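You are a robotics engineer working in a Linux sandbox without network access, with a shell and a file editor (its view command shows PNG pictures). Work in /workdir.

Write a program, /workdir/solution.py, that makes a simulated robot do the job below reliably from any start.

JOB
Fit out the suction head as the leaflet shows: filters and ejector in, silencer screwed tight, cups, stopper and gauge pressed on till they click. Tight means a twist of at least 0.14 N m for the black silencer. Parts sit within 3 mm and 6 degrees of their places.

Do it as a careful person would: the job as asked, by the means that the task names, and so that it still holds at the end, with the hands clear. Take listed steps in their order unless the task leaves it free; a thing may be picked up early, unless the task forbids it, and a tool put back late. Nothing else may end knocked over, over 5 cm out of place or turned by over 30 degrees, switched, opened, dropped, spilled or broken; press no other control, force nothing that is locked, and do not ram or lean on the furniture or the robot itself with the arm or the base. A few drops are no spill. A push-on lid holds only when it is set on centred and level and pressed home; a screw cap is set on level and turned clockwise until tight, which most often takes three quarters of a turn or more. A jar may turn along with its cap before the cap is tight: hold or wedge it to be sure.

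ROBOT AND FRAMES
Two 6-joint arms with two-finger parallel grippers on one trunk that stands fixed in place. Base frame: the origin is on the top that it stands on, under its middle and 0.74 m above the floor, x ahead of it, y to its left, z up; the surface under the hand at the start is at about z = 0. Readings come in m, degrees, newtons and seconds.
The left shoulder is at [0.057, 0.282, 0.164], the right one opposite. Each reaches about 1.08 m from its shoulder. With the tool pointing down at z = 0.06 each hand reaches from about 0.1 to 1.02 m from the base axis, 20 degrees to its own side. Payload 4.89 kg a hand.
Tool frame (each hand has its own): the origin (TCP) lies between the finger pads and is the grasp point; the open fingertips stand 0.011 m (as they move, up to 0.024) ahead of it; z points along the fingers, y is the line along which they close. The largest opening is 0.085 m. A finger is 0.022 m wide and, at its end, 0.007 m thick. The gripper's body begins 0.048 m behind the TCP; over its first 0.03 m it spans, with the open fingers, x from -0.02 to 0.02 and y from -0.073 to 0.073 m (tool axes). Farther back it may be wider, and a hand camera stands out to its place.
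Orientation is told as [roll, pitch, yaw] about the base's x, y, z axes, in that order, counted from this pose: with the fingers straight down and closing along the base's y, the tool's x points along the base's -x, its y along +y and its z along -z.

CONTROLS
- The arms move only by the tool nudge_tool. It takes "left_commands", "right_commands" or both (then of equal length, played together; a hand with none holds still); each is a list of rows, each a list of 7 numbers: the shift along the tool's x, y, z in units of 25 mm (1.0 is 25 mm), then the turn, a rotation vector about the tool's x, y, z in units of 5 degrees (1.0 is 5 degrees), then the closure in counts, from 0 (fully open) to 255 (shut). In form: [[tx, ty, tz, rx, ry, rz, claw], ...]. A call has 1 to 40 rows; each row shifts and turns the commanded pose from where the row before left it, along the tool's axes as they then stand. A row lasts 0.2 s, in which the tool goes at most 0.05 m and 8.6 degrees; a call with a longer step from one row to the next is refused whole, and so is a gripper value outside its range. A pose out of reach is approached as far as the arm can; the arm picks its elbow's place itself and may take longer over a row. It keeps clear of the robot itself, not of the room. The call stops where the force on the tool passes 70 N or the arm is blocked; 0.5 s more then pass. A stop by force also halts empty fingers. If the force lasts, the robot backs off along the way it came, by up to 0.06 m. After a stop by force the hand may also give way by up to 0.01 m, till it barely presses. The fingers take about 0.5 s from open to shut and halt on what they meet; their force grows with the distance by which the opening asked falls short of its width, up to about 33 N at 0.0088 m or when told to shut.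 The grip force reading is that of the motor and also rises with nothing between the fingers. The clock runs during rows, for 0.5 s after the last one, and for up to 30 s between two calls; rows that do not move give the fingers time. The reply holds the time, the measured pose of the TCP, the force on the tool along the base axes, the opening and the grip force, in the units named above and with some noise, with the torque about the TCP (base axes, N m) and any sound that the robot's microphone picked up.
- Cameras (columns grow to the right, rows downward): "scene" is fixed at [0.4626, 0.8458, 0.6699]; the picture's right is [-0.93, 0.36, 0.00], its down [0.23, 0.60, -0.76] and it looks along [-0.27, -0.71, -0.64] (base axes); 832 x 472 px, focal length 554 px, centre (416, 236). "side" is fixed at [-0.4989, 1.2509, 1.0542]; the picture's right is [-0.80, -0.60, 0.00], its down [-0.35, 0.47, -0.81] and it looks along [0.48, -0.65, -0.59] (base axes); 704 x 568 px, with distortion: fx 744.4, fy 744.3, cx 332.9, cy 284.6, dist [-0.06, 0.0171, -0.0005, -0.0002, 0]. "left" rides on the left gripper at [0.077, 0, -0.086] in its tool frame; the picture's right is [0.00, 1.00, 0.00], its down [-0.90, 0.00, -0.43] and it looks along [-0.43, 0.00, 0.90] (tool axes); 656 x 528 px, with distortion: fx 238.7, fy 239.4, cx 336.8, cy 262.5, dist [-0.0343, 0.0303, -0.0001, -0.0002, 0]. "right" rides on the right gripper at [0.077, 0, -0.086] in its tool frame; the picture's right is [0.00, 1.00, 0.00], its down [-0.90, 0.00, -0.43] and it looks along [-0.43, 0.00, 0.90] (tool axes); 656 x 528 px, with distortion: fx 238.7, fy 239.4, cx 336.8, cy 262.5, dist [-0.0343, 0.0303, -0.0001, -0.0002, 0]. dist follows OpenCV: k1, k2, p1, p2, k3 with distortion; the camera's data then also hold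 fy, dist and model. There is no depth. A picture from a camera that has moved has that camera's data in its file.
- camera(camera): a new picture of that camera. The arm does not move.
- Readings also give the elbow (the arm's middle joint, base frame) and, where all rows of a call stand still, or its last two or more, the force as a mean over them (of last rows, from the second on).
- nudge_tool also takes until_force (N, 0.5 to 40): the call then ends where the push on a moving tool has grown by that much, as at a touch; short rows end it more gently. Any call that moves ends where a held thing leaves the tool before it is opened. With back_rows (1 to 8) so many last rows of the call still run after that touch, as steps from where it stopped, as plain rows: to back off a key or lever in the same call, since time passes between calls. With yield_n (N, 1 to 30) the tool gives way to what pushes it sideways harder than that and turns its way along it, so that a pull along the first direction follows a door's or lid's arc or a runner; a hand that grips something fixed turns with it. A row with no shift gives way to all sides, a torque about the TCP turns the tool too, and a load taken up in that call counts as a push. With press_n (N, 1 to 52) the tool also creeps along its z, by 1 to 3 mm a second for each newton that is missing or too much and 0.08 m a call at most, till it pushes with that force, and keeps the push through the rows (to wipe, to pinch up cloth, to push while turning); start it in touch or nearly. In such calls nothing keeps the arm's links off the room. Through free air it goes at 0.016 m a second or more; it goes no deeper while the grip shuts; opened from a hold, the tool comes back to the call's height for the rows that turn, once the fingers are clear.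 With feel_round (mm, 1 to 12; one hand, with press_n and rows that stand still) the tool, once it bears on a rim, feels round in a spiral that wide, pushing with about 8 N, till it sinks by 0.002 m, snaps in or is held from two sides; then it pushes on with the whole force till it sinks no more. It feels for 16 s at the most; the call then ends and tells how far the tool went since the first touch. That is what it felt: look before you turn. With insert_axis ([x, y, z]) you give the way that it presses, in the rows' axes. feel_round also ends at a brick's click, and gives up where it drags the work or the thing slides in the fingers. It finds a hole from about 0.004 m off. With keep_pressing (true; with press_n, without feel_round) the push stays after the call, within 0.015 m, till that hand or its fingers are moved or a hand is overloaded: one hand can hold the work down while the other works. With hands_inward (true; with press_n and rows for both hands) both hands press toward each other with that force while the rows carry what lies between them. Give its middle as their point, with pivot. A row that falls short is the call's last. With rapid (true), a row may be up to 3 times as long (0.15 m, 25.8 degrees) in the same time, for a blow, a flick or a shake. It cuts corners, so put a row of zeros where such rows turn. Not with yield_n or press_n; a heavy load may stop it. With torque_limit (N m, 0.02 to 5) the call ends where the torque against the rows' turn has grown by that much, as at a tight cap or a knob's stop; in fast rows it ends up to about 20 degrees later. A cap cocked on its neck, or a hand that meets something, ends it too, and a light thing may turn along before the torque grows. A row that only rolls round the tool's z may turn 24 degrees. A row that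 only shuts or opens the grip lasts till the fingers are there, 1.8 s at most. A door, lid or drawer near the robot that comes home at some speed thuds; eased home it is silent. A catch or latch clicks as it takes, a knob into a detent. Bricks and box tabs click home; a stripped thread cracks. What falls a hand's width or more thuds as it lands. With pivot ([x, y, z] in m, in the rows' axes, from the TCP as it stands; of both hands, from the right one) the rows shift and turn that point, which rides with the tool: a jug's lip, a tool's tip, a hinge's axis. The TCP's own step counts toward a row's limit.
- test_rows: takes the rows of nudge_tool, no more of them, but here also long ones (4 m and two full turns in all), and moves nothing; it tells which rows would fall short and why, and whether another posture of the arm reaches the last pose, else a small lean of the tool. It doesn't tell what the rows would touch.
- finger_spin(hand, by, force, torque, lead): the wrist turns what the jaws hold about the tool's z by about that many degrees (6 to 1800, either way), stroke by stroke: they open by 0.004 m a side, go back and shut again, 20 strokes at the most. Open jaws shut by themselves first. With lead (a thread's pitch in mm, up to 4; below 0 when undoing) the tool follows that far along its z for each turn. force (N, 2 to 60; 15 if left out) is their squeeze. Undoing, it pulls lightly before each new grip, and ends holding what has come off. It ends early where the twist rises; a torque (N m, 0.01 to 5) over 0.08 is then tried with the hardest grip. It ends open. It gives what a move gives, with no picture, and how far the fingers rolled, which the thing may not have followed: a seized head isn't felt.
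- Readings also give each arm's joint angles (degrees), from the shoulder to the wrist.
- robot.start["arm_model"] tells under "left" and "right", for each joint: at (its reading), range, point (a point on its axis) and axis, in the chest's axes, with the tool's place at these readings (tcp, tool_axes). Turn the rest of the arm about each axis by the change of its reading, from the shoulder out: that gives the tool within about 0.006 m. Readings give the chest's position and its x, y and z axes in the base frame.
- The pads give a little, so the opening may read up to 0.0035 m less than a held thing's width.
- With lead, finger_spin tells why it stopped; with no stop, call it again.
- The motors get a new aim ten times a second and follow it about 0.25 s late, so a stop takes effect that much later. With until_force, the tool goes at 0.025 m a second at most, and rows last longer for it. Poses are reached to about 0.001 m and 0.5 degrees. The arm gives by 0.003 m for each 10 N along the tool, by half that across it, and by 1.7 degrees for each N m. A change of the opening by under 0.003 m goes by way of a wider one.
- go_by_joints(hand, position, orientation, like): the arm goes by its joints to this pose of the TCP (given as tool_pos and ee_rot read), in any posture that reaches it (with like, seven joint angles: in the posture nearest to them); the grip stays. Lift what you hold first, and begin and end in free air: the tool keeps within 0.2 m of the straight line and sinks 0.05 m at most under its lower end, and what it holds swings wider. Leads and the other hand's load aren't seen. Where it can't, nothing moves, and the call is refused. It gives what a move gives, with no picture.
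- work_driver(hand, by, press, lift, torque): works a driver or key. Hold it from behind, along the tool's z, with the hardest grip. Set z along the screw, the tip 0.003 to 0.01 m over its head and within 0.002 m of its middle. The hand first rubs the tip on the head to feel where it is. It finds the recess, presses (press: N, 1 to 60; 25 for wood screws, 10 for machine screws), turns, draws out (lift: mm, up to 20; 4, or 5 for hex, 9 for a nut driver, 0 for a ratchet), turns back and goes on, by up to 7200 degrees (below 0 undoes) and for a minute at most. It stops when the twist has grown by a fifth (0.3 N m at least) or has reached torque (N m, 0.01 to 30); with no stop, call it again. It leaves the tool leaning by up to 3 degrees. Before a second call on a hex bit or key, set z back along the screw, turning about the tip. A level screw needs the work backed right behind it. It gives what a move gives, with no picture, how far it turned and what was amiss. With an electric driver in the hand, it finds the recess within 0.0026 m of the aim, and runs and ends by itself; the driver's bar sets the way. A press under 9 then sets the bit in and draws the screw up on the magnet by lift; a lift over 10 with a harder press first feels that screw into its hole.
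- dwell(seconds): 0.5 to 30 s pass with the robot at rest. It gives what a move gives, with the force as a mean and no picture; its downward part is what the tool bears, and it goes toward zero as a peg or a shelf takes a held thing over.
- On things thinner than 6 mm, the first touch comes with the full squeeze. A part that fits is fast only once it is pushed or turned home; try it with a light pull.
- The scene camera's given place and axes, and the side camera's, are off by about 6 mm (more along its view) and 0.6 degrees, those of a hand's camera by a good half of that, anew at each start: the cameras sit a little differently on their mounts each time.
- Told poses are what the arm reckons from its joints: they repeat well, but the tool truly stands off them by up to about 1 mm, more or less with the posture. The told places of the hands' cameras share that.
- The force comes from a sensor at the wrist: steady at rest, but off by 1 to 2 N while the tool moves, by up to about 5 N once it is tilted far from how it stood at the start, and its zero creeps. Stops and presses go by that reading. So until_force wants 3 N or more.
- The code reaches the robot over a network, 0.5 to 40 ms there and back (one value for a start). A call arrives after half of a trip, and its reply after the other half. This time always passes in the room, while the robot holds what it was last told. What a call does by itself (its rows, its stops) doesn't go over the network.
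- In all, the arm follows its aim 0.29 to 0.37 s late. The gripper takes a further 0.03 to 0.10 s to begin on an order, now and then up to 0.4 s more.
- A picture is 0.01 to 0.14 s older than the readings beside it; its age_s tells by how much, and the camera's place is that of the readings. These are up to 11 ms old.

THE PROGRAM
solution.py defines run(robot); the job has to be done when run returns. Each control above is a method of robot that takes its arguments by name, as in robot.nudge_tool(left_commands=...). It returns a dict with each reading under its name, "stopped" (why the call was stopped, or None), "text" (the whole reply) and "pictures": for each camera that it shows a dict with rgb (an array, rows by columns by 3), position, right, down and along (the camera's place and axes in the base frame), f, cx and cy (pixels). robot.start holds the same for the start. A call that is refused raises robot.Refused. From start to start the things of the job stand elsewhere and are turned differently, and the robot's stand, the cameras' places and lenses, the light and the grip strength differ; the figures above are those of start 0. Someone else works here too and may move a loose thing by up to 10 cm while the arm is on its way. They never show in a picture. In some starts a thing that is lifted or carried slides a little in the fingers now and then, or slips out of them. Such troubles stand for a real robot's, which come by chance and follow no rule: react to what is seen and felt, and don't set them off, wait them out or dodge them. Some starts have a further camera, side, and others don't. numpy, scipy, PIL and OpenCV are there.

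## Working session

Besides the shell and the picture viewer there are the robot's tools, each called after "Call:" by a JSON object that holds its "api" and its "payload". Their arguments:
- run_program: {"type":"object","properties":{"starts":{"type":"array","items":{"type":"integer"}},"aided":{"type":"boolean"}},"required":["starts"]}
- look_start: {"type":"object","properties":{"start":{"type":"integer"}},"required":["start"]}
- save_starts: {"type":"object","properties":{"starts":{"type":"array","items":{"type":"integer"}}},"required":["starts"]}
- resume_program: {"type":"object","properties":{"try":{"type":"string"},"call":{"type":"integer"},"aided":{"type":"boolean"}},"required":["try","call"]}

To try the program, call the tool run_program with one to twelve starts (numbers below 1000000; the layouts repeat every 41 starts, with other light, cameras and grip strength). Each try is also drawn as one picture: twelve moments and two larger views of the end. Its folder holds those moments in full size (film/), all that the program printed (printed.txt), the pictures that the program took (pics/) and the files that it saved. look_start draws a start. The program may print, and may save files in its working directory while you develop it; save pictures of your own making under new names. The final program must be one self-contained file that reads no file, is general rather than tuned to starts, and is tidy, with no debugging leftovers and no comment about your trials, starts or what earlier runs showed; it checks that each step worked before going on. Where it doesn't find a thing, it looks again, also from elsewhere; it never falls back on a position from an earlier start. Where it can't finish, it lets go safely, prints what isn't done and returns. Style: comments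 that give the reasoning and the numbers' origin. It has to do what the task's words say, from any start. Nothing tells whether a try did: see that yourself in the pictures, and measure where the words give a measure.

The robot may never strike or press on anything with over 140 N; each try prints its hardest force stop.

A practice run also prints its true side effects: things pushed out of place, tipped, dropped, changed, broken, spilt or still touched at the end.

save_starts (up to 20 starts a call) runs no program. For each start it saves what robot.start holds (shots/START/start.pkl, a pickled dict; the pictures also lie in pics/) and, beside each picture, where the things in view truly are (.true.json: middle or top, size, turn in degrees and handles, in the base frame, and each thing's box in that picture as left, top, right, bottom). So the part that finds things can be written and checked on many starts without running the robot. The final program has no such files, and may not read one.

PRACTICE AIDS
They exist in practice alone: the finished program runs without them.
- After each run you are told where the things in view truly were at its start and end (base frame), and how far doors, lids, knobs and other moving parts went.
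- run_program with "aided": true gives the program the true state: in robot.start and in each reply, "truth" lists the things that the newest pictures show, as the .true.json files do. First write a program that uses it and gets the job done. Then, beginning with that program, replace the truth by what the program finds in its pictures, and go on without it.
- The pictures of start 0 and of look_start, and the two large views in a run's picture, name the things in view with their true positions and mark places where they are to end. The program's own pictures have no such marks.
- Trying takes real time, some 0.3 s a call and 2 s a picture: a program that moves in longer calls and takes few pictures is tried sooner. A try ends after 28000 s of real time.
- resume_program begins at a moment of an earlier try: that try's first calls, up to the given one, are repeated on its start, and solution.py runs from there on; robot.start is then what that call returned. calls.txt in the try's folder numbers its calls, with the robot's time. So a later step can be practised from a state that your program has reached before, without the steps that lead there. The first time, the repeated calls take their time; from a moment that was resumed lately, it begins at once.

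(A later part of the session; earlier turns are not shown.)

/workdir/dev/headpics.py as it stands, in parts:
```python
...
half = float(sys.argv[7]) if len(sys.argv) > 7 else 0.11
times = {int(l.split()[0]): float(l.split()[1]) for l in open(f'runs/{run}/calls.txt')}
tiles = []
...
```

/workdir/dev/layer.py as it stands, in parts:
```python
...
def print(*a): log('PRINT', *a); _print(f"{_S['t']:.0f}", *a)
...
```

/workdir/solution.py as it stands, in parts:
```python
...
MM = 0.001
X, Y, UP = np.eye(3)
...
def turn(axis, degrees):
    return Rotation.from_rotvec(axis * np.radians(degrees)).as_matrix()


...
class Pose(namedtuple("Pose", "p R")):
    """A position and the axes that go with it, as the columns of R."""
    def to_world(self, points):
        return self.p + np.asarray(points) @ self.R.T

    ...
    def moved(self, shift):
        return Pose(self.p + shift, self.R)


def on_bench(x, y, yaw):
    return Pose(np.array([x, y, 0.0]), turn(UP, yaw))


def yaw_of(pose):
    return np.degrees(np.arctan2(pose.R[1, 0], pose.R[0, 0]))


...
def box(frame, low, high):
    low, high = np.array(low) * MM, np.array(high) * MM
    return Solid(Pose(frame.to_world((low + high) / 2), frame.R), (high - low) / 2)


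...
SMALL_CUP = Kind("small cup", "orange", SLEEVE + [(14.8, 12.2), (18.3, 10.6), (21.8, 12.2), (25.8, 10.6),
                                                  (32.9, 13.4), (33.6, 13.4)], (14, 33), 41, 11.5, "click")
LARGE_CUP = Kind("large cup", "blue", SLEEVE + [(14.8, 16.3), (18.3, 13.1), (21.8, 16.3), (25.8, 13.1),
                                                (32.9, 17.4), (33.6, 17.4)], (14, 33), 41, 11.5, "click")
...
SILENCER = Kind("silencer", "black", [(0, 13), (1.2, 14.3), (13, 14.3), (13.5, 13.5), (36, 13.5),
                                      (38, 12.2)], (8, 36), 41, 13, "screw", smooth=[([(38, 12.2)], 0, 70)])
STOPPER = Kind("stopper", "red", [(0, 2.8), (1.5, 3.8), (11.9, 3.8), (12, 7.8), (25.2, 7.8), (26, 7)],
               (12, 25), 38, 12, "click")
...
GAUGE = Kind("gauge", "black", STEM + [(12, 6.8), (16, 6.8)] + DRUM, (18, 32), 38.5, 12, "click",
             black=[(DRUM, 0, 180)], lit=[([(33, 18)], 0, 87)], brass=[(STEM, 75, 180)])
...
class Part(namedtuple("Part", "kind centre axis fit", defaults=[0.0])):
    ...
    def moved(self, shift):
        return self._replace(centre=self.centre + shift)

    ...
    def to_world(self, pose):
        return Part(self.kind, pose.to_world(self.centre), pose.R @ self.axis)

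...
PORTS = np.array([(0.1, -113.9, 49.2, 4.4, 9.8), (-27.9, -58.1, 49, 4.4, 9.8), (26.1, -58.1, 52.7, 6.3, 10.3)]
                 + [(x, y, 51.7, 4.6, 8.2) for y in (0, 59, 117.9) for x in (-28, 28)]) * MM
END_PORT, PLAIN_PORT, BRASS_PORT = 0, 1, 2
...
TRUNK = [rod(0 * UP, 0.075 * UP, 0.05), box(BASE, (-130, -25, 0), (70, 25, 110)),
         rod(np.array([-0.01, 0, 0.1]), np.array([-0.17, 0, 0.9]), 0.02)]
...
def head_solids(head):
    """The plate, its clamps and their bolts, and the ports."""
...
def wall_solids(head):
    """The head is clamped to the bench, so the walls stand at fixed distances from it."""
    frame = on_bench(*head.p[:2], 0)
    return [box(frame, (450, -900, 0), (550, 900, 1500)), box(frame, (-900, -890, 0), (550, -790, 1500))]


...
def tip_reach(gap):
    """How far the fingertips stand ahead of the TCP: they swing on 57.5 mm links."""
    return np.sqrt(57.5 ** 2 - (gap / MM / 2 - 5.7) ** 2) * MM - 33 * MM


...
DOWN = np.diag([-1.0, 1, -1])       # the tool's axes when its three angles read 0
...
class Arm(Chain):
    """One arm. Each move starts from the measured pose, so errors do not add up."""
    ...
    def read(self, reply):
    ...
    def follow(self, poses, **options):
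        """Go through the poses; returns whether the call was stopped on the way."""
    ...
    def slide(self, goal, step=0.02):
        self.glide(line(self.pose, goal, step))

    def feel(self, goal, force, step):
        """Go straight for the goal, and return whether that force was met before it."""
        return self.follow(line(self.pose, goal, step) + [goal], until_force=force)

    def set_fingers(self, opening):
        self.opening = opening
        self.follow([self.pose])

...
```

View /tmp/a.png

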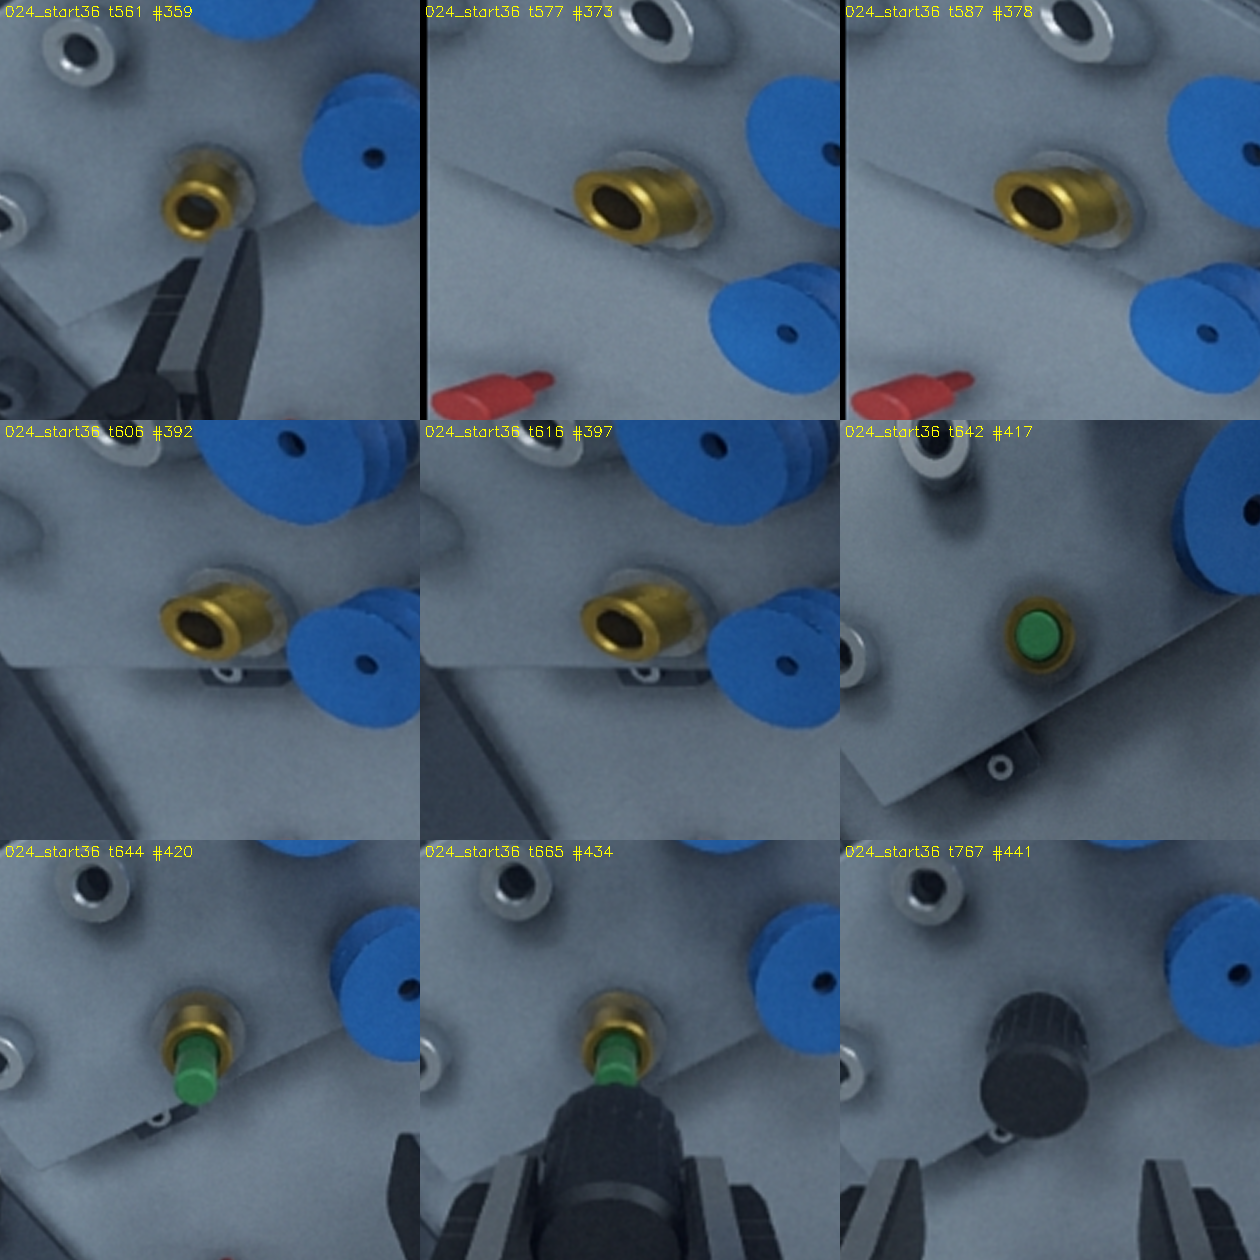

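```bash
cd /workdir; cat > dev/rawpics.py <<'EOF'
"""rawpics.py OUT run:call ...: whole pictures by call number."""
import sys, glob, os, numpy as np, cv2
tiles = []
for a in sys.argv[2:]:
    run, call = a.split(':')
    rows = [l.split() for l in open(f'runs/{run}/calls.txt')]
    cams = [(int(l[0]), l[1]) for l in rows if l[-1] == 'camera']
    files = [f for f in sorted(glob.glob(f'runs/{run}/pics/*.png'), key=lambda f: int(os.path.basename(f).split('_')[0])) if not os.path.basename(f).startswith('000')]
    i = [c for c, _ in cams].index(int(call))
    t = cv2.resize(cv2.imread(files[i])[:450], (480, 330), interpolation=cv2.INTER_AREA)
    cv2.putText(t, f'{a} t{cams[i][1]}', (4, 16), 0, 0.5, (0, 255, 255), 1)
    tiles.append(t)
while len(tiles) % 3: tiles.append(np.zeros_like(tiles[0]))
cv2.imwrite(sys.argv[1], np.vstack([np.hstack(tiles[i:i + 3]) for i in range(0, len(tiles), 3)]))
EOF
python dev/rawpics.py /tmp/a.png 024_start37:{260,263,272,275,278,284} 024_start40:{385,388,397,400,403,409,415,421,424}
```

```text
(no output)
```

View /tmp/a.png

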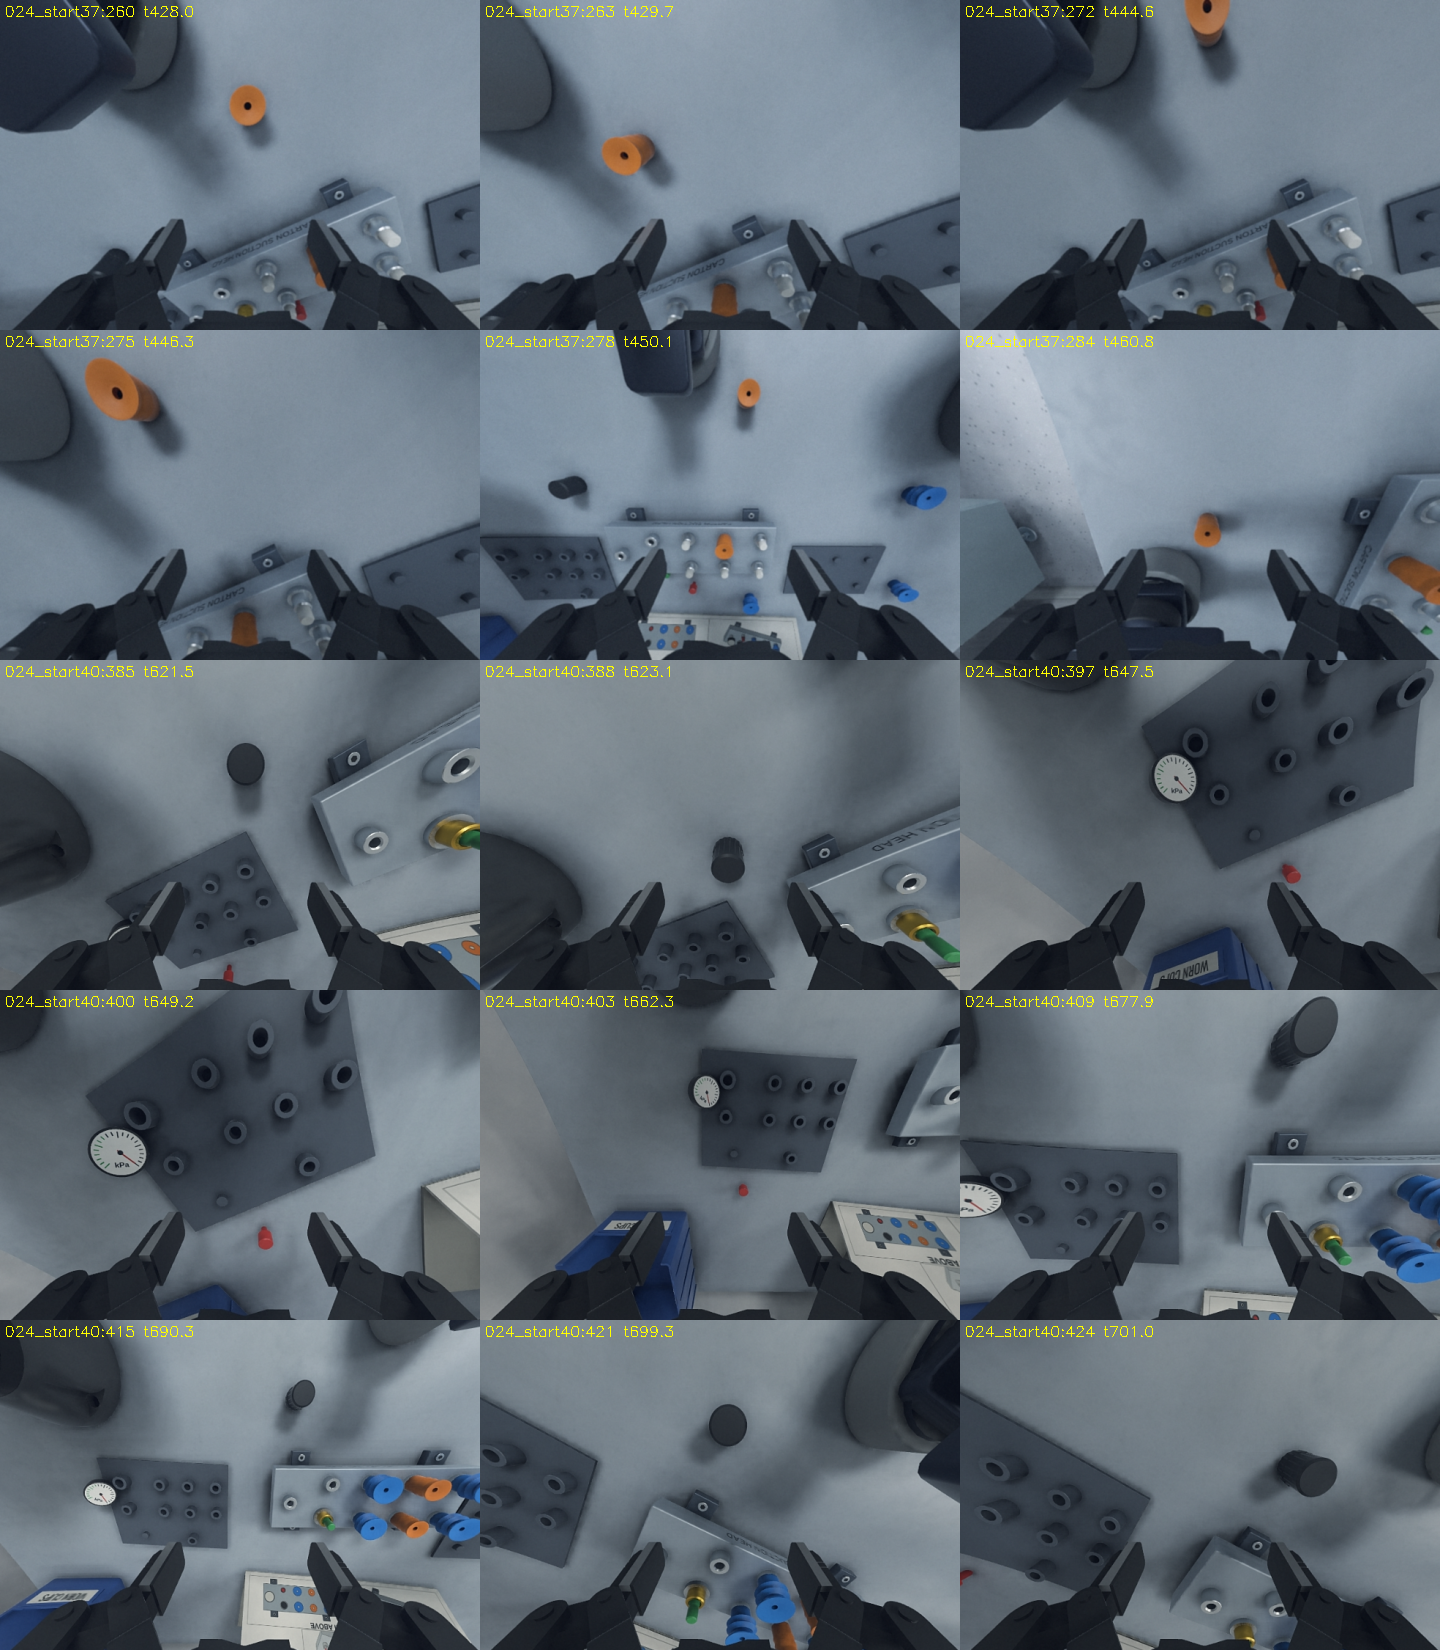

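```bash
cd /workdir; cp solution.py dev/final_023.py; sha1sum solution.py; cat > dev/measure_tail.py <<'EOF'


def run(robot):
    """Practice only: twist the silencer and pull at the clicked parts of a finished head."""
    arm, other = Arm(robot, "right", -1), Arm(robot, "left", 1)
    head = on_bench(0.285, 0.046, 0)
    solids = TRUNK + head_solids(head) + other.solids(other.joints) + wall_solids(head) + [box(head, (200, -450, 0), (500, 450, 290))]
    def still():
        r = arm.read(robot.dwell(seconds=1.0))
        return np.array(r["right_wrist_force"]), np.array(r["right_torque"])
    def take(kind, port, yaw, tip):
        at = head.to_world([*PORTS[port, :2], tip + tip_reach(kind.width)])
        pose = Pose(at, turn(UP, yaw) @ DOWN)
        arm.opening = kind.width + 8 * MM
        arm.slide(pose.moved(0.07 * UP), 0.03)
        arm.feel(pose, 5, 0.005)
        arm.set_fingers(0)
        return pose
    def release(kind, pose):
        arm.set_fingers(kind.width + 8 * MM)
        arm.slide(pose.moved(0.07 * UP))
    arm.slide(Pose(np.array([0.33, -0.1, 0.2]), DOWN), 0.03)
    for kind, port, yaw, tip in [(LARGE_CUP, 3, 45, .060), (LARGE_CUP, 4, 45, .060), (SMALL_CUP, 5, 45, .060), (SMALL_CUP, 6, 45, .060),
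                                 (LARGE_CUP, 7, 45, .060), (LARGE_CUP, 8, 45, .060), (STOPPER, PLAIN_PORT, 45, .054), (GAUGE, END_PORT, 90, .058)]:
        pose = take(kind, port, yaw, tip)
        f0, _ = still(); z0 = arm.pose.p[2]
        held = arm.feel(arm.pose.moved(6 * MM * UP), 4, 0.0005)
        f1, _ = still()
        print(kind.name, port, "gap %.1f" % (arm.gap / MM), "resisted", held, "pull %.1f N" % (f0[2] - f1[2]), "rose %.1f mm" % ((arm.pose.p[2] - z0) / MM))
        arm.follow([Pose(np.r_[arm.pose.p[:2], z0], arm.pose.R)])
        release(kind, pose)
    pose = take(SILENCER, BRASS_PORT, 45, 0.056)
    _, t0 = still(); y0 = yaw_of(arm.pose)
    print("silencer gap %.1f" % (arm.gap / MM))
    for step in range(14):
        goal = Pose(pose.p, pose.R @ turn(UP, 0.25 * (step + 1)))
        arm.follow([goal] * 2)
        _, t = still()
        print("  turned clockwise %.2f deg, twist %.3f N m" % ((y0 - yaw_of(arm.pose) + 180) % 360 - 180, t[2] - t0[2]))
        if abs(t[2] - t0[2]) > 0.16:
            break
    release(SILENCER, arm.pose)
    arm.slide(Pose(np.array([0.36, -0.05, 0.22]), turn(UP, 180) @ DOWN if False else DOWN), 0.03)
    robot.camera(camera="right")
EOF
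cat dev/final_023.py dev/measure_tail.py > solution.py; python -m py_compile solution.py; tail -2 runs/024_start39/calls.txt
```

```text
42c7532f45b6eebd69314581571b01b4bf7f5c45  solution.py
456 806.4 s test_rows
457 811.1 s nudge_tool
```

Call:
{"api": "resume_program", "payload": {"try": "024_start39", "call": 457}}

```text
start 39: the program ran to its end; ended at 997 s after 109 calls; force stops 0; side effects: none; picture: runs/025_start39/film.png
truly, at the start (base frame, m): white filter middle [0.193, -0.321, 0.012], turned 84.0 degrees; white filter middle [0.439, 0.053, 0.012], turned 117.0 degrees; white filter middle [0.183, -0.292, 0.012], turned 16.0 degrees; white filter middle [0.44, -0.037, 0.012], turned 79.0 degrees; white filter middle [0.391, 0.109, 0.012], turned -127.0 degrees; white filter middle [0.343, -0.388, 0.012], turned 67.0 degrees; green ejector cartridge middle [0.397, -0.293, 0.024], turned -117.0 degrees; large suction cup middle [0.186, 0.025, 0.017], turned -115.0 degrees; small suction cup middle [0.499, 0.338, 0.017], turned 42.0 degrees; large suction cup middle [0.423, 0.253, 0.017], turned 146.0 degrees; large suction cup middle [0.359, 0.051, 0.017], turned 121.0 degrees; small suction cup middle [0.298, 0.204, 0.022], turned -45.0 degrees; large suction cup middle [0.401, 0.168, 0.017], turned -134.0 degrees; black silencer middle [0.455, -0.088, 0.025], turned 26.0 degrees; red stopper middle [0.214, -0.111, 0.013], turned -19.0 degrees; vacuum gauge middle [0.462, -0.172, 0.023], turned -168.0 degrees
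truly, at the end (base frame, m): white filter middle [0.257, 0.164, 0.051], turned 100.0 degrees; white filter middle [0.313, 0.046, 0.051], turned 104.0 degrees; white filter middle [0.313, 0.105, 0.051], turned -160.0 degrees; white filter middle [0.257, 0.106, 0.051], turned 78.0 degrees; white filter middle [0.257, 0.046, 0.051], turned -143.0 degrees; white filter middle [0.313, 0.164, 0.051], turned 158.0 degrees; green ejector cartridge middle [0.311, -0.012, 0.054], turned -72.0 degrees; large suction cup middle [0.313, 0.046, 0.058], turned -130.0 degrees; small suction cup middle [0.313, 0.105, 0.058], turned 12.0 degrees; large suction cup middle [0.313, 0.164, 0.058], turned 116.0 degrees; large suction cup middle [0.257, 0.046, 0.058], turned 76.0 degrees; small suction cup middle [0.257, 0.105, 0.058], turned 24.0 degrees; large suction cup middle [0.257, 0.164, 0.058], turned -149.0 degrees; black silencer middle [0.311, -0.012, 0.06], turned 51.0 degrees; red stopper middle [0.257, -0.012, 0.052], turned -19.0 degrees; vacuum gauge middle [0.285, -0.068, 0.055], turned -75.0 degrees
large cup 3 gap 34.4 resisted True pull 0.6 N rose 0.0 mm
large cup 4 gap 34.0 resisted True pull 0.1 N rose 0.0 mm
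small cup 5 gap 26.9 resisted True pull 0.7 N rose 0.0 mm
small cup 6 gap 26.5 resisted True pull 0.6 N rose 0.0 mm
large cup 7 gap 34.4 resisted True pull -0.8 N rose 0.0 mm
large cup 8 gap 34.4 resisted True pull 1.0 N rose 0.0 mm
stopper 1 gap 16.0 resisted True pull -2.1 N rose 0.7 mm
gauge 0 gap 39.7 resisted True pull 3.1 N rose 0.0 mm
silencer gap 28.8
  turned clockwise 0.40 deg, twist 0.080 N m
  turned clockwise 0.80 deg, twist -0.030 N m
  turned clockwise 0.80 deg, twist 0.000 N m
  turned clockwise 1.20 deg, twist 0.060 N m
  turned clockwise 1.60 deg, twist 0.080 N m
  turned clockwise 1.70 deg, twist -0.010 N m
  turned clockwise 2.10 deg, twist 0.040 N m
  turned clockwise 2.10 deg, twist 0.040 N m
  turned clockwise 2.60 deg, twist 0.050 N m
  turned clockwise 2.60 deg, twist 0.050 N m
  turned clockwise 3.00 deg, twist 0.040 N m
  turned clockwise 3.20 deg, twist -0.040 N m
  turned clockwise 3.40 deg, twist -0.040 N m
  turned clockwise 3.90 deg, twist -0.040 N m
```

```bash
cd /workdir; cp dev/final_023.py solution.py; sha1sum solution.py
```

```text
42c7532f45b6eebd69314581571b01b4bf7f5c45  solution.py
```

```bash
cd /workdir; python - <<'EOF'
s=open('dev/measure_tail.py').read()
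a=s.index('    for kind, port, yaw, tip in'); b=s.index('    release(SILENCER, arm.pose)')
s=s[:a]+'''    pose = take(SILENCER, BRASS_PORT, 45, 0.056)
    def mean_twist(n=8):
        return np.mean([arm.read(robot.dwell(seconds=0.5))["right_torque"][2] for _ in range(n)])
    t0, y0 = mean_twist(16), yaw_of(arm.pose)
    print("silencer gap %.1f" % (arm.gap / MM), "zero %.3f" % t0)
    for step in range(12):
        goal = Pose(pose.p, pose.R @ turn(UP, 2.0 * (step + 1)))
        reply = arm.read(robot.nudge_tool(right_commands=arm.rows([goal])))
        first = reply["right_torque"][2] - t0
        t = mean_twist() - t0
        print("  fingers turned clockwise %.1f deg, twist at once %.3f, mean %.3f N m" % ((y0 - yaw_of(arm.pose) + 180) % 360 - 180, first, t))
        if abs(t) > 0.16:
            break
'''+s[b:]
open('dev/measure_tail2.py','w').write(s)
EOF
cat dev/final_023.py dev/measure_tail2.py > solution.py; python -m py_compile solution.py
```

```text
(no output)
```

Call:
{"api": "resume_program", "payload": {"try": "024_start39", "call": 457}}

```text
start 39: the program ran to its end; ended at 909 s after 87 calls; force stops 0; side effects: none; picture: runs/026_start39/film.png
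truly, at the start (base frame, m): white filter middle [0.193, -0.321, 0.012], turned 84.0 degrees; white filter middle [0.439, 0.053, 0.012], turned 117.0 degrees; white filter middle [0.183, -0.292, 0.012], turned 16.0 degrees; white filter middle [0.44, -0.037, 0.012], turned 79.0 degrees; white filter middle [0.391, 0.109, 0.012], turned -127.0 degrees; white filter middle [0.343, -0.388, 0.012], turned 67.0 degrees; green ejector cartridge middle [0.397, -0.293, 0.024], turned -117.0 degrees; large suction cup middle [0.186, 0.025, 0.017], turned -115.0 degrees; small suction cup middle [0.499, 0.338, 0.017], turned 42.0 degrees; large suction cup middle [0.423, 0.253, 0.017], turned 146.0 degrees; large suction cup middle [0.359, 0.051, 0.017], turned 121.0 degrees; small suction cup middle [0.298, 0.204, 0.022], turned -45.0 degrees; large suction cup middle [0.401, 0.168, 0.017], turned -134.0 degrees; black silencer middle [0.455, -0.088, 0.025], turned 26.0 degrees; red stopper middle [0.214, -0.111, 0.013], turned -19.0 degrees; vacuum gauge middle [0.462, -0.172, 0.023], turned -168.0 degrees
truly, at the end (base frame, m): white filter middle [0.257, 0.046, 0.051], turned -143.0 degrees; large suction cup middle [0.313, 0.046, 0.058], turned -130.0 degrees; small suction cup middle [0.313, 0.105, 0.058], turned 12.0 degrees; large suction cup middle [0.313, 0.164, 0.058], turned 116.0 degrees; large suction cup middle [0.257, 0.046, 0.058], turned 76.0 degrees; small suction cup middle [0.257, 0.105, 0.058], turned 24.0 degrees; large suction cup middle [0.257, 0.164, 0.058], turned -149.0 degrees; black silencer middle [0.311, -0.012, 0.06], turned 46.0 degrees; red stopper middle [0.257, -0.012, 0.051], turned -19.0 degrees; vacuum gauge middle [0.285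, -0.068, 0.055], turned -75.0 degrees; filter board middle [0.398, -0.192, 0.011], turned -85.0 degrees; suction head leaflet middle [0.604, 0.05, 0.133], turned -90.0 degrees; cup board middle [0.23, 0.29, 0.007], turned -86.0 degrees
silencer gap 28.8 zero -0.044
  fingers turned clockwise 1.5 deg, twist at once 0.164, mean 0.079 N m
  fingers turned clockwise 3.5 deg, twist at once 0.144, mean 0.059 N m
  fingers turned clockwise 6.2 deg, twist at once 0.184, mean 0.061 N m
  fingers turned clockwise 7.2 deg, twist at once 0.264, mean 0.035 N m
  fingers turned clockwise 9.8 deg, twist at once 0.274, mean 0.075 N m
  fingers turned clockwise 11.8 deg, twist at once 0.254, mean 0.122 N m
  fingers turned clockwise 13.6 deg, twist at once 0.294, mean 0.194 N m
```

```bash
cd /workdir; cp dev/final_023.py solution.py; sha1sum solution.py; grep -h "finger_spin\|torque asked" runs/022_start44/log.txt runs/020_start5*/log.txt | cut -c1-520 | head
```

```text
42c7532f45b6eebd69314581571b01b4bf7f5c45  solution.py
965.2   #583 screw<fasten<fasten<insert<fit_one l n0 {'by': 240, 'force': 20, 'torque': 0.2, 'lead': 1.5} (311.2,-62.8,87.5) [-0.2, -0.1, -105.4] F [0.2, -0.3, 0.3] gap42.4 FAKE torque asked for {'fingers rolled': 240.0, 'strokes': 3} 
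1143.6   #619 screw<fasten<fasten<insert<fit_one l n0 {'by': 720, 'force': 20, 'torque': 0.2, 'lead': 1.5} (311.2,-62.6,83.9) [1.2, 1.1, -44.9] F [-0.2, -0.4, 0.1] gap42.8 the twist at the wrist rose to the torque asked for {'fingers rolled': 332.0, 'strokes': 5} 
1356.9   #729 screw<fasten<fasten<fit_one<do_steps r n0 {'by': 720, 'force': 20, 'torque': 0.2, 'lead': 1.5} (313.5,-61.2,84.4) [-0.2, -0.2, 19.0] F [0.4, 1.2, 0.3] gap42.4 the twist at the wrist rose to the torque asked for {'fingers rolled': 10.0, 'strokes': 2} 
841.8   #450 screw<fasten<insert<fit_one<do_steps r n0 {'by': 720, 'force': 20, 'torque': 0.2, 'lead': 1.5} (310.5,-12.5,84.0) [-0.5, -0.8, 44.3] F [0.7, 0.3, -0.3] gap43.2 the twist at the wrist rose to the torque asked for {'fingers rolled': 354.0, 'strokes': 5} 
845.0   #488 screw<fasten<insert<fit_one<do_steps r n0 {'by': 720, 'force': 20, 'torque': 0.2, 'lead': 1.5} (311.6,88.4,85.7) [0.5, 1.1, 48.5] F [-0.2, -0.7, 0.4] gap42.4 the twist at the wrist rose to the torque asked for {'fingers rolled': 351.0, 'strokes': 5} 
892.0   #483 screw<fasten<insert<fit_one<do_steps r n0 {'by': 720, 'force': 20, 'torque': 0.2, 'lead': 1.5} (311.0,-112.2,84.7) [0.7, 1.0, 27.2] F [0.2, -0.4, 0.4] gap42.5 the twist at the wrist rose to the torque asked for {'fingers rolled': 353.0, 'strokes': 5} 
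```

```bash
cd /workdir; python - <<'EOF'
s=open('dev/measure_tail.py').read()
a=s.index('    for kind, port, yaw, tip in'); b=s.index('    release(SILENCER, arm.pose)')
s=s[:a]+'''    pose = take(SILENCER, BRASS_PORT, 45, 0.056)
    def true():
        r = robot.camera(camera="right")
        t = r["truth"]
        t = t if isinstance(t, list) else sum([v if isinstance(v, list) else [v] for v in t.values()], [])
        return [{k: v for k, v in x.items() if k != "box"} for x in t if "silencer" in str(x)]
    print(true())
    for limit in (0.10, 0.14, 0.14, 0.14, 0.17, 0.17, 0.2, 0.2, 0.25, 0.3):
        y0 = yaw_of(arm.pose)
        goals = [Pose(arm.pose.p, arm.pose.R @ turn(UP, 0.5 * (i + 1))) for i in range(30)]
        reply = arm.read(robot.nudge_tool(right_commands=arm.rows(goals), torque_limit=limit))
        print("limit %.2f: fingers %.1f deg, stop: %s, torque %s" % (limit, (y0 - yaw_of(arm.pose) + 180) % 360 - 180, (reply["stopped"] or "")[:75], reply["right_torque"]))
        arm.set_fingers(SILENCER.width + 8 * MM)
        arm.slide(pose)
        print("    ", true())
        arm.set_fingers(0)
'''+s[b:]
open('dev/measure_tail3.py','w').write(s)
EOF
cat dev/final_023.py dev/measure_tail3.py > solution.py; python -m py_compile solution.py
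```

```text
(no output)
```

Call:
{"api": "resume_program", "payload": {"try": "024_start39", "call": 457, "aided": true}}

```text
start 39: the program ran to its end; ended at 902 s after 59 calls; force stops 0; side effects: none; picture: runs/027_start39/film.png
truly, at the start (base frame, m): white filter middle [0.193, -0.321, 0.012], turned 84.0 degrees; white filter middle [0.439, 0.053, 0.012], turned 117.0 degrees; white filter middle [0.183, -0.292, 0.012], turned 16.0 degrees; white filter middle [0.44, -0.037, 0.012], turned 79.0 degrees; white filter middle [0.391, 0.109, 0.012], turned -127.0 degrees; white filter middle [0.343, -0.388, 0.012], turned 67.0 degrees; green ejector cartridge middle [0.397, -0.293, 0.024], turned -117.0 degrees; large suction cup middle [0.186, 0.025, 0.017], turned -115.0 degrees; small suction cup middle [0.499, 0.338, 0.017], turned 42.0 degrees; large suction cup middle [0.423, 0.253, 0.017], turned 146.0 degrees; large suction cup middle [0.359, 0.051, 0.017], turned 121.0 degrees; small suction cup middle [0.298, 0.204, 0.022], turned -45.0 degrees; large suction cup middle [0.401, 0.168, 0.017], turned -134.0 degrees; black silencer middle [0.455, -0.088, 0.025], turned 26.0 degrees; red stopper middle [0.214, -0.111, 0.013], turned -19.0 degrees; vacuum gauge middle [0.462, -0.172, 0.023], turned -168.0 degrees
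truly, at the end (base frame, m): white filter middle [0.257, 0.046, 0.051], turned -143.0 degrees; large suction cup middle [0.313, 0.046, 0.058], turned -130.0 degrees; small suction cup middle [0.313, 0.105, 0.058], turned 12.0 degrees; large suction cup middle [0.313, 0.164, 0.058], turned 116.0 degrees; large suction cup middle [0.257, 0.046, 0.058], turned 76.0 degrees; small suction cup middle [0.257, 0.105, 0.058], turned 24.0 degrees; large suction cup middle [0.257, 0.164, 0.058], turned -149.0 degrees; black silencer middle [0.311, -0.012, 0.06], turned 42.0 degrees; red stopper middle [0.257, -0.012, 0.051], turned -19.0 degrees; vacuum gauge middle [0.285, -0.068, 0.055], turned -75.0 degrees; filter board middle [0.398, -0.192, 0.011], turned -85.0 degrees; suction head leaflet middle [0.604, 0.05, 0.133], turned -90.0 degrees; cup board middle [0.23, 0.29, 0.007], turned -86.0 degrees
t_top_z': [0.041, 0.079]}]
limit 0.14: fingers 0.4 deg, stop: stopped in row 4 (right hand): the torque grew by the amount asked; the com, torque [0.02, 0.01, -0.07]
     [{'name': 'black silencer', 'centre': [0.311, -0.012, 0.06], 'size': [0.029, 0.029, 0.038], 'yaw': 51.0, 'tilt': 0, 'foot_top_z': [0.041, 0.079]}]
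limit 0.14: fingers 0.5 deg, stop: stopped in row 4 (right hand): the torque grew by the amount asked; the com, torque [-0.06, -0.03, -0.1]
     [{'name': 'black silencer', 'centre': [0.311, -0.012, 0.06], 'size': [0.029, 0.029, 0.038], 'yaw': 51.0, 'tilt': 0, 'foot_top_z': [0.041, 0.079]}]
limit 0.14: fingers 0.4 deg, stop: stopped in row 4 (right hand): the torque grew by the amount asked; the com, torque [0.01, -0.03, -0.12]
     [{'name': 'black silencer', 'centre': [0.311, -0.012, 0.06], 'size': [0.029, 0.029, 0.038], 'yaw': 51.0, 'tilt': 0, 'foot_top_z': [0.041, 0.079]}]
limit 0.17: fingers 0.6 deg, stop: stopped in row 4 (right hand): the torque grew by the amount asked; the com, torque [-0.08, 0.08, -0.04]
     [{'name': 'black silencer', 'centre': [0.311, -0.012, 0.06], 'size': [0.029, 0.029, 0.038], 'yaw': 51.0, 'tilt': 0, 'foot_top_z': [0.041, 0.079]}]
limit 0.17: fingers 0.5 deg, stop: stopped in row 4 (right hand): the torque grew by the amount asked; the com, torque [0.01, 0.05, -0.03]
     [{'name': 'black silencer', 'centre': [0.311, -0.012, 0.06], 'size': [0.029, 0.029, 0.038], 'yaw': 51.0, 'tilt': 0, 'foot_top_z': [0.041, 0.079]}]
limit 0.20: fingers 6.3 deg, stop: stopped in row 15 (right hand): the torque grew by the amount asked; the co, torque [-0.08, 0.09, -0.06]
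     [{'name': 'black silencer', 'centre': [0.311, -0.012, 0.06], 'size': [0.029, 0.029, 0.038], 'yaw': 50.0, 'tilt': 0, 'foot_top_z': [0.041, 0.079]}]
limit 0.20: fingers 6.8 deg, stop: stopped in row 17 (right hand): the torque grew by the amount asked; the co, torque [0.02, 0.1, -0.07]
     [{'name': 'black silencer', 'centre': [0.311, -0.012, 0.06], 'size': [0.029, 0.029, 0.038], 'yaw': 50.0, 'tilt': 0, 'foot_top_z': [0.041, 0.079]}]
limit 0.25: fingers 14.4 deg, stop: , torque [-0.05, 0.04, 0.2]
     [{'name': 'black silencer', 'centre': [0.311, -0.012, 0.06], 'size': [0.029, 0.029, 0.038], 'yaw': 43.0, 'tilt': 0, 'foot_top_z': [0.041, 0.079]}]
limit 0.30: fingers 14.5 deg, stop: , torque [-0.08, 0.05, 0.06]
     [{'name': 'black silencer', 'centre': [0.311, -0.012, 0.06], 'size': [0.029, 0.029, 0.038], 'yaw': 42.0, 'tilt': 0, 'foot_top_z': [0.041, 0.079]}]
```

```bash
cd /workdir; cp dev/final_023.py solution.py; sha1sum solution.py
```

```text
42c7532f45b6eebd69314581571b01b4bf7f5c45  solution.py
```

```bash
cd /workdir; python - <<'EOF'
s=open('dev/measure_tail.py').read()
a=s.index('    for kind, port, yaw, tip in'); b=s.index('    release(SILENCER, arm.pose)')
s=s[:a]+'''    pose = take(SILENCER, BRASS_PORT, 45, 0.056)
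    def true():
        t = robot.camera(camera="right")["truth"]
        t = t if isinstance(t, list) else sum([v if isinstance(v, list) else [v] for v in t.values()], [])
        return [x["yaw"] for x in t if "silencer" in str(x)]
    wide = SILENCER.width + 8 * MM
    for opening, by in ((wide, 3), (0, 1.5), (0, 3), (0, 5), (0, 8)):
        twists = []
        for _ in range(12):
            arm.opening = wide
            arm.follow([arm.pose, pose])
            arm.set_fingers(opening)
            reply = arm.read(robot.nudge_tool(right_commands=arm.rows([Pose(pose.p, pose.R @ turn(UP, by))])))
            twists.append(reply["right_torque"][2])
        print("%s, %.1f deg: twist at rest %.3f +- %.3f, true angle %s" % ("open" if opening else "shut", by, np.mean(twists), np.std(twists) / 12 ** 0.5, true()))
'''+s[b:]
open('dev/measure_tail4.py','w').write(s)
EOF
cat dev/final_023.py dev/measure_tail4.py > solution.py; python -m py_compile solution.py
```

```text
(no output)
```

Call:
{"api": "resume_program", "payload": {"try": "024_start39", "call": 457, "aided": true}}

```text
start 39: the program ran to its end; ended at 1038 s after 193 calls; force stops 0; side effects: none; picture: runs/028_start39/film.png
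truly, at the start (base frame, m): white filter middle [0.193, -0.321, 0.012], turned 84.0 degrees; white filter middle [0.439, 0.053, 0.012], turned 117.0 degrees; white filter middle [0.183, -0.292, 0.012], turned 16.0 degrees; white filter middle [0.44, -0.037, 0.012], turned 79.0 degrees; white filter middle [0.391, 0.109, 0.012], turned -127.0 degrees; white filter middle [0.343, -0.388, 0.012], turned 67.0 degrees; green ejector cartridge middle [0.397, -0.293, 0.024], turned -117.0 degrees; large suction cup middle [0.186, 0.025, 0.017], turned -115.0 degrees; small suction cup middle [0.499, 0.338, 0.017], turned 42.0 degrees; large suction cup middle [0.423, 0.253, 0.017], turned 146.0 degrees; large suction cup middle [0.359, 0.051, 0.017], turned 121.0 degrees; small suction cup middle [0.298, 0.204, 0.022], turned -45.0 degrees; large suction cup middle [0.401, 0.168, 0.017], turned -134.0 degrees; black silencer middle [0.455, -0.088, 0.025], turned 26.0 degrees; red stopper middle [0.214, -0.111, 0.013], turned -19.0 degrees; vacuum gauge middle [0.462, -0.172, 0.023], turned -168.0 degrees
truly, at the end (base frame, m): white filter middle [0.257, 0.046, 0.051], turned -143.0 degrees; large suction cup middle [0.313, 0.046, 0.058], turned -130.0 degrees; small suction cup middle [0.313, 0.105, 0.058], turned 12.0 degrees; large suction cup middle [0.313, 0.164, 0.058], turned 116.0 degrees; large suction cup middle [0.257, 0.046, 0.058], turned 76.0 degrees; small suction cup middle [0.257, 0.105, 0.058], turned 24.0 degrees; large suction cup middle [0.257, 0.164, 0.058], turned -149.0 degrees; black silencer middle [0.311, -0.012, 0.06], turned 49.0 degrees; red stopper middle [0.257, -0.012, 0.051], turned -19.0 degrees; vacuum gauge middle [0.285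, -0.068, 0.055], turned -75.0 degrees; filter board middle [0.398, -0.192, 0.011], turned -85.0 degrees; suction head leaflet middle [0.604, 0.05, 0.133], turned -90.0 degrees; cup board middle [0.23, 0.29, 0.007], turned -86.0 degrees
open, 3.0 deg: twist at rest -0.011 +- 0.003, true angle [51.0]
shut, 1.5 deg: twist at rest 0.129 +- 0.008, true angle [51.0]
shut, 3.0 deg: twist at rest 0.125 +- 0.004, true angle [51.0]
shut, 5.0 deg: twist at rest 0.048 +- 0.005, true angle [51.0]
shut, 8.0 deg: twist at rest 0.194 +- 0.007, true angle [49.0]
```

```bash
cd /workdir; cp dev/final_023.py solution.py; sha1sum solution.py
```

```text
42c7532f45b6eebd69314581571b01b4bf7f5c45  solution.py
```

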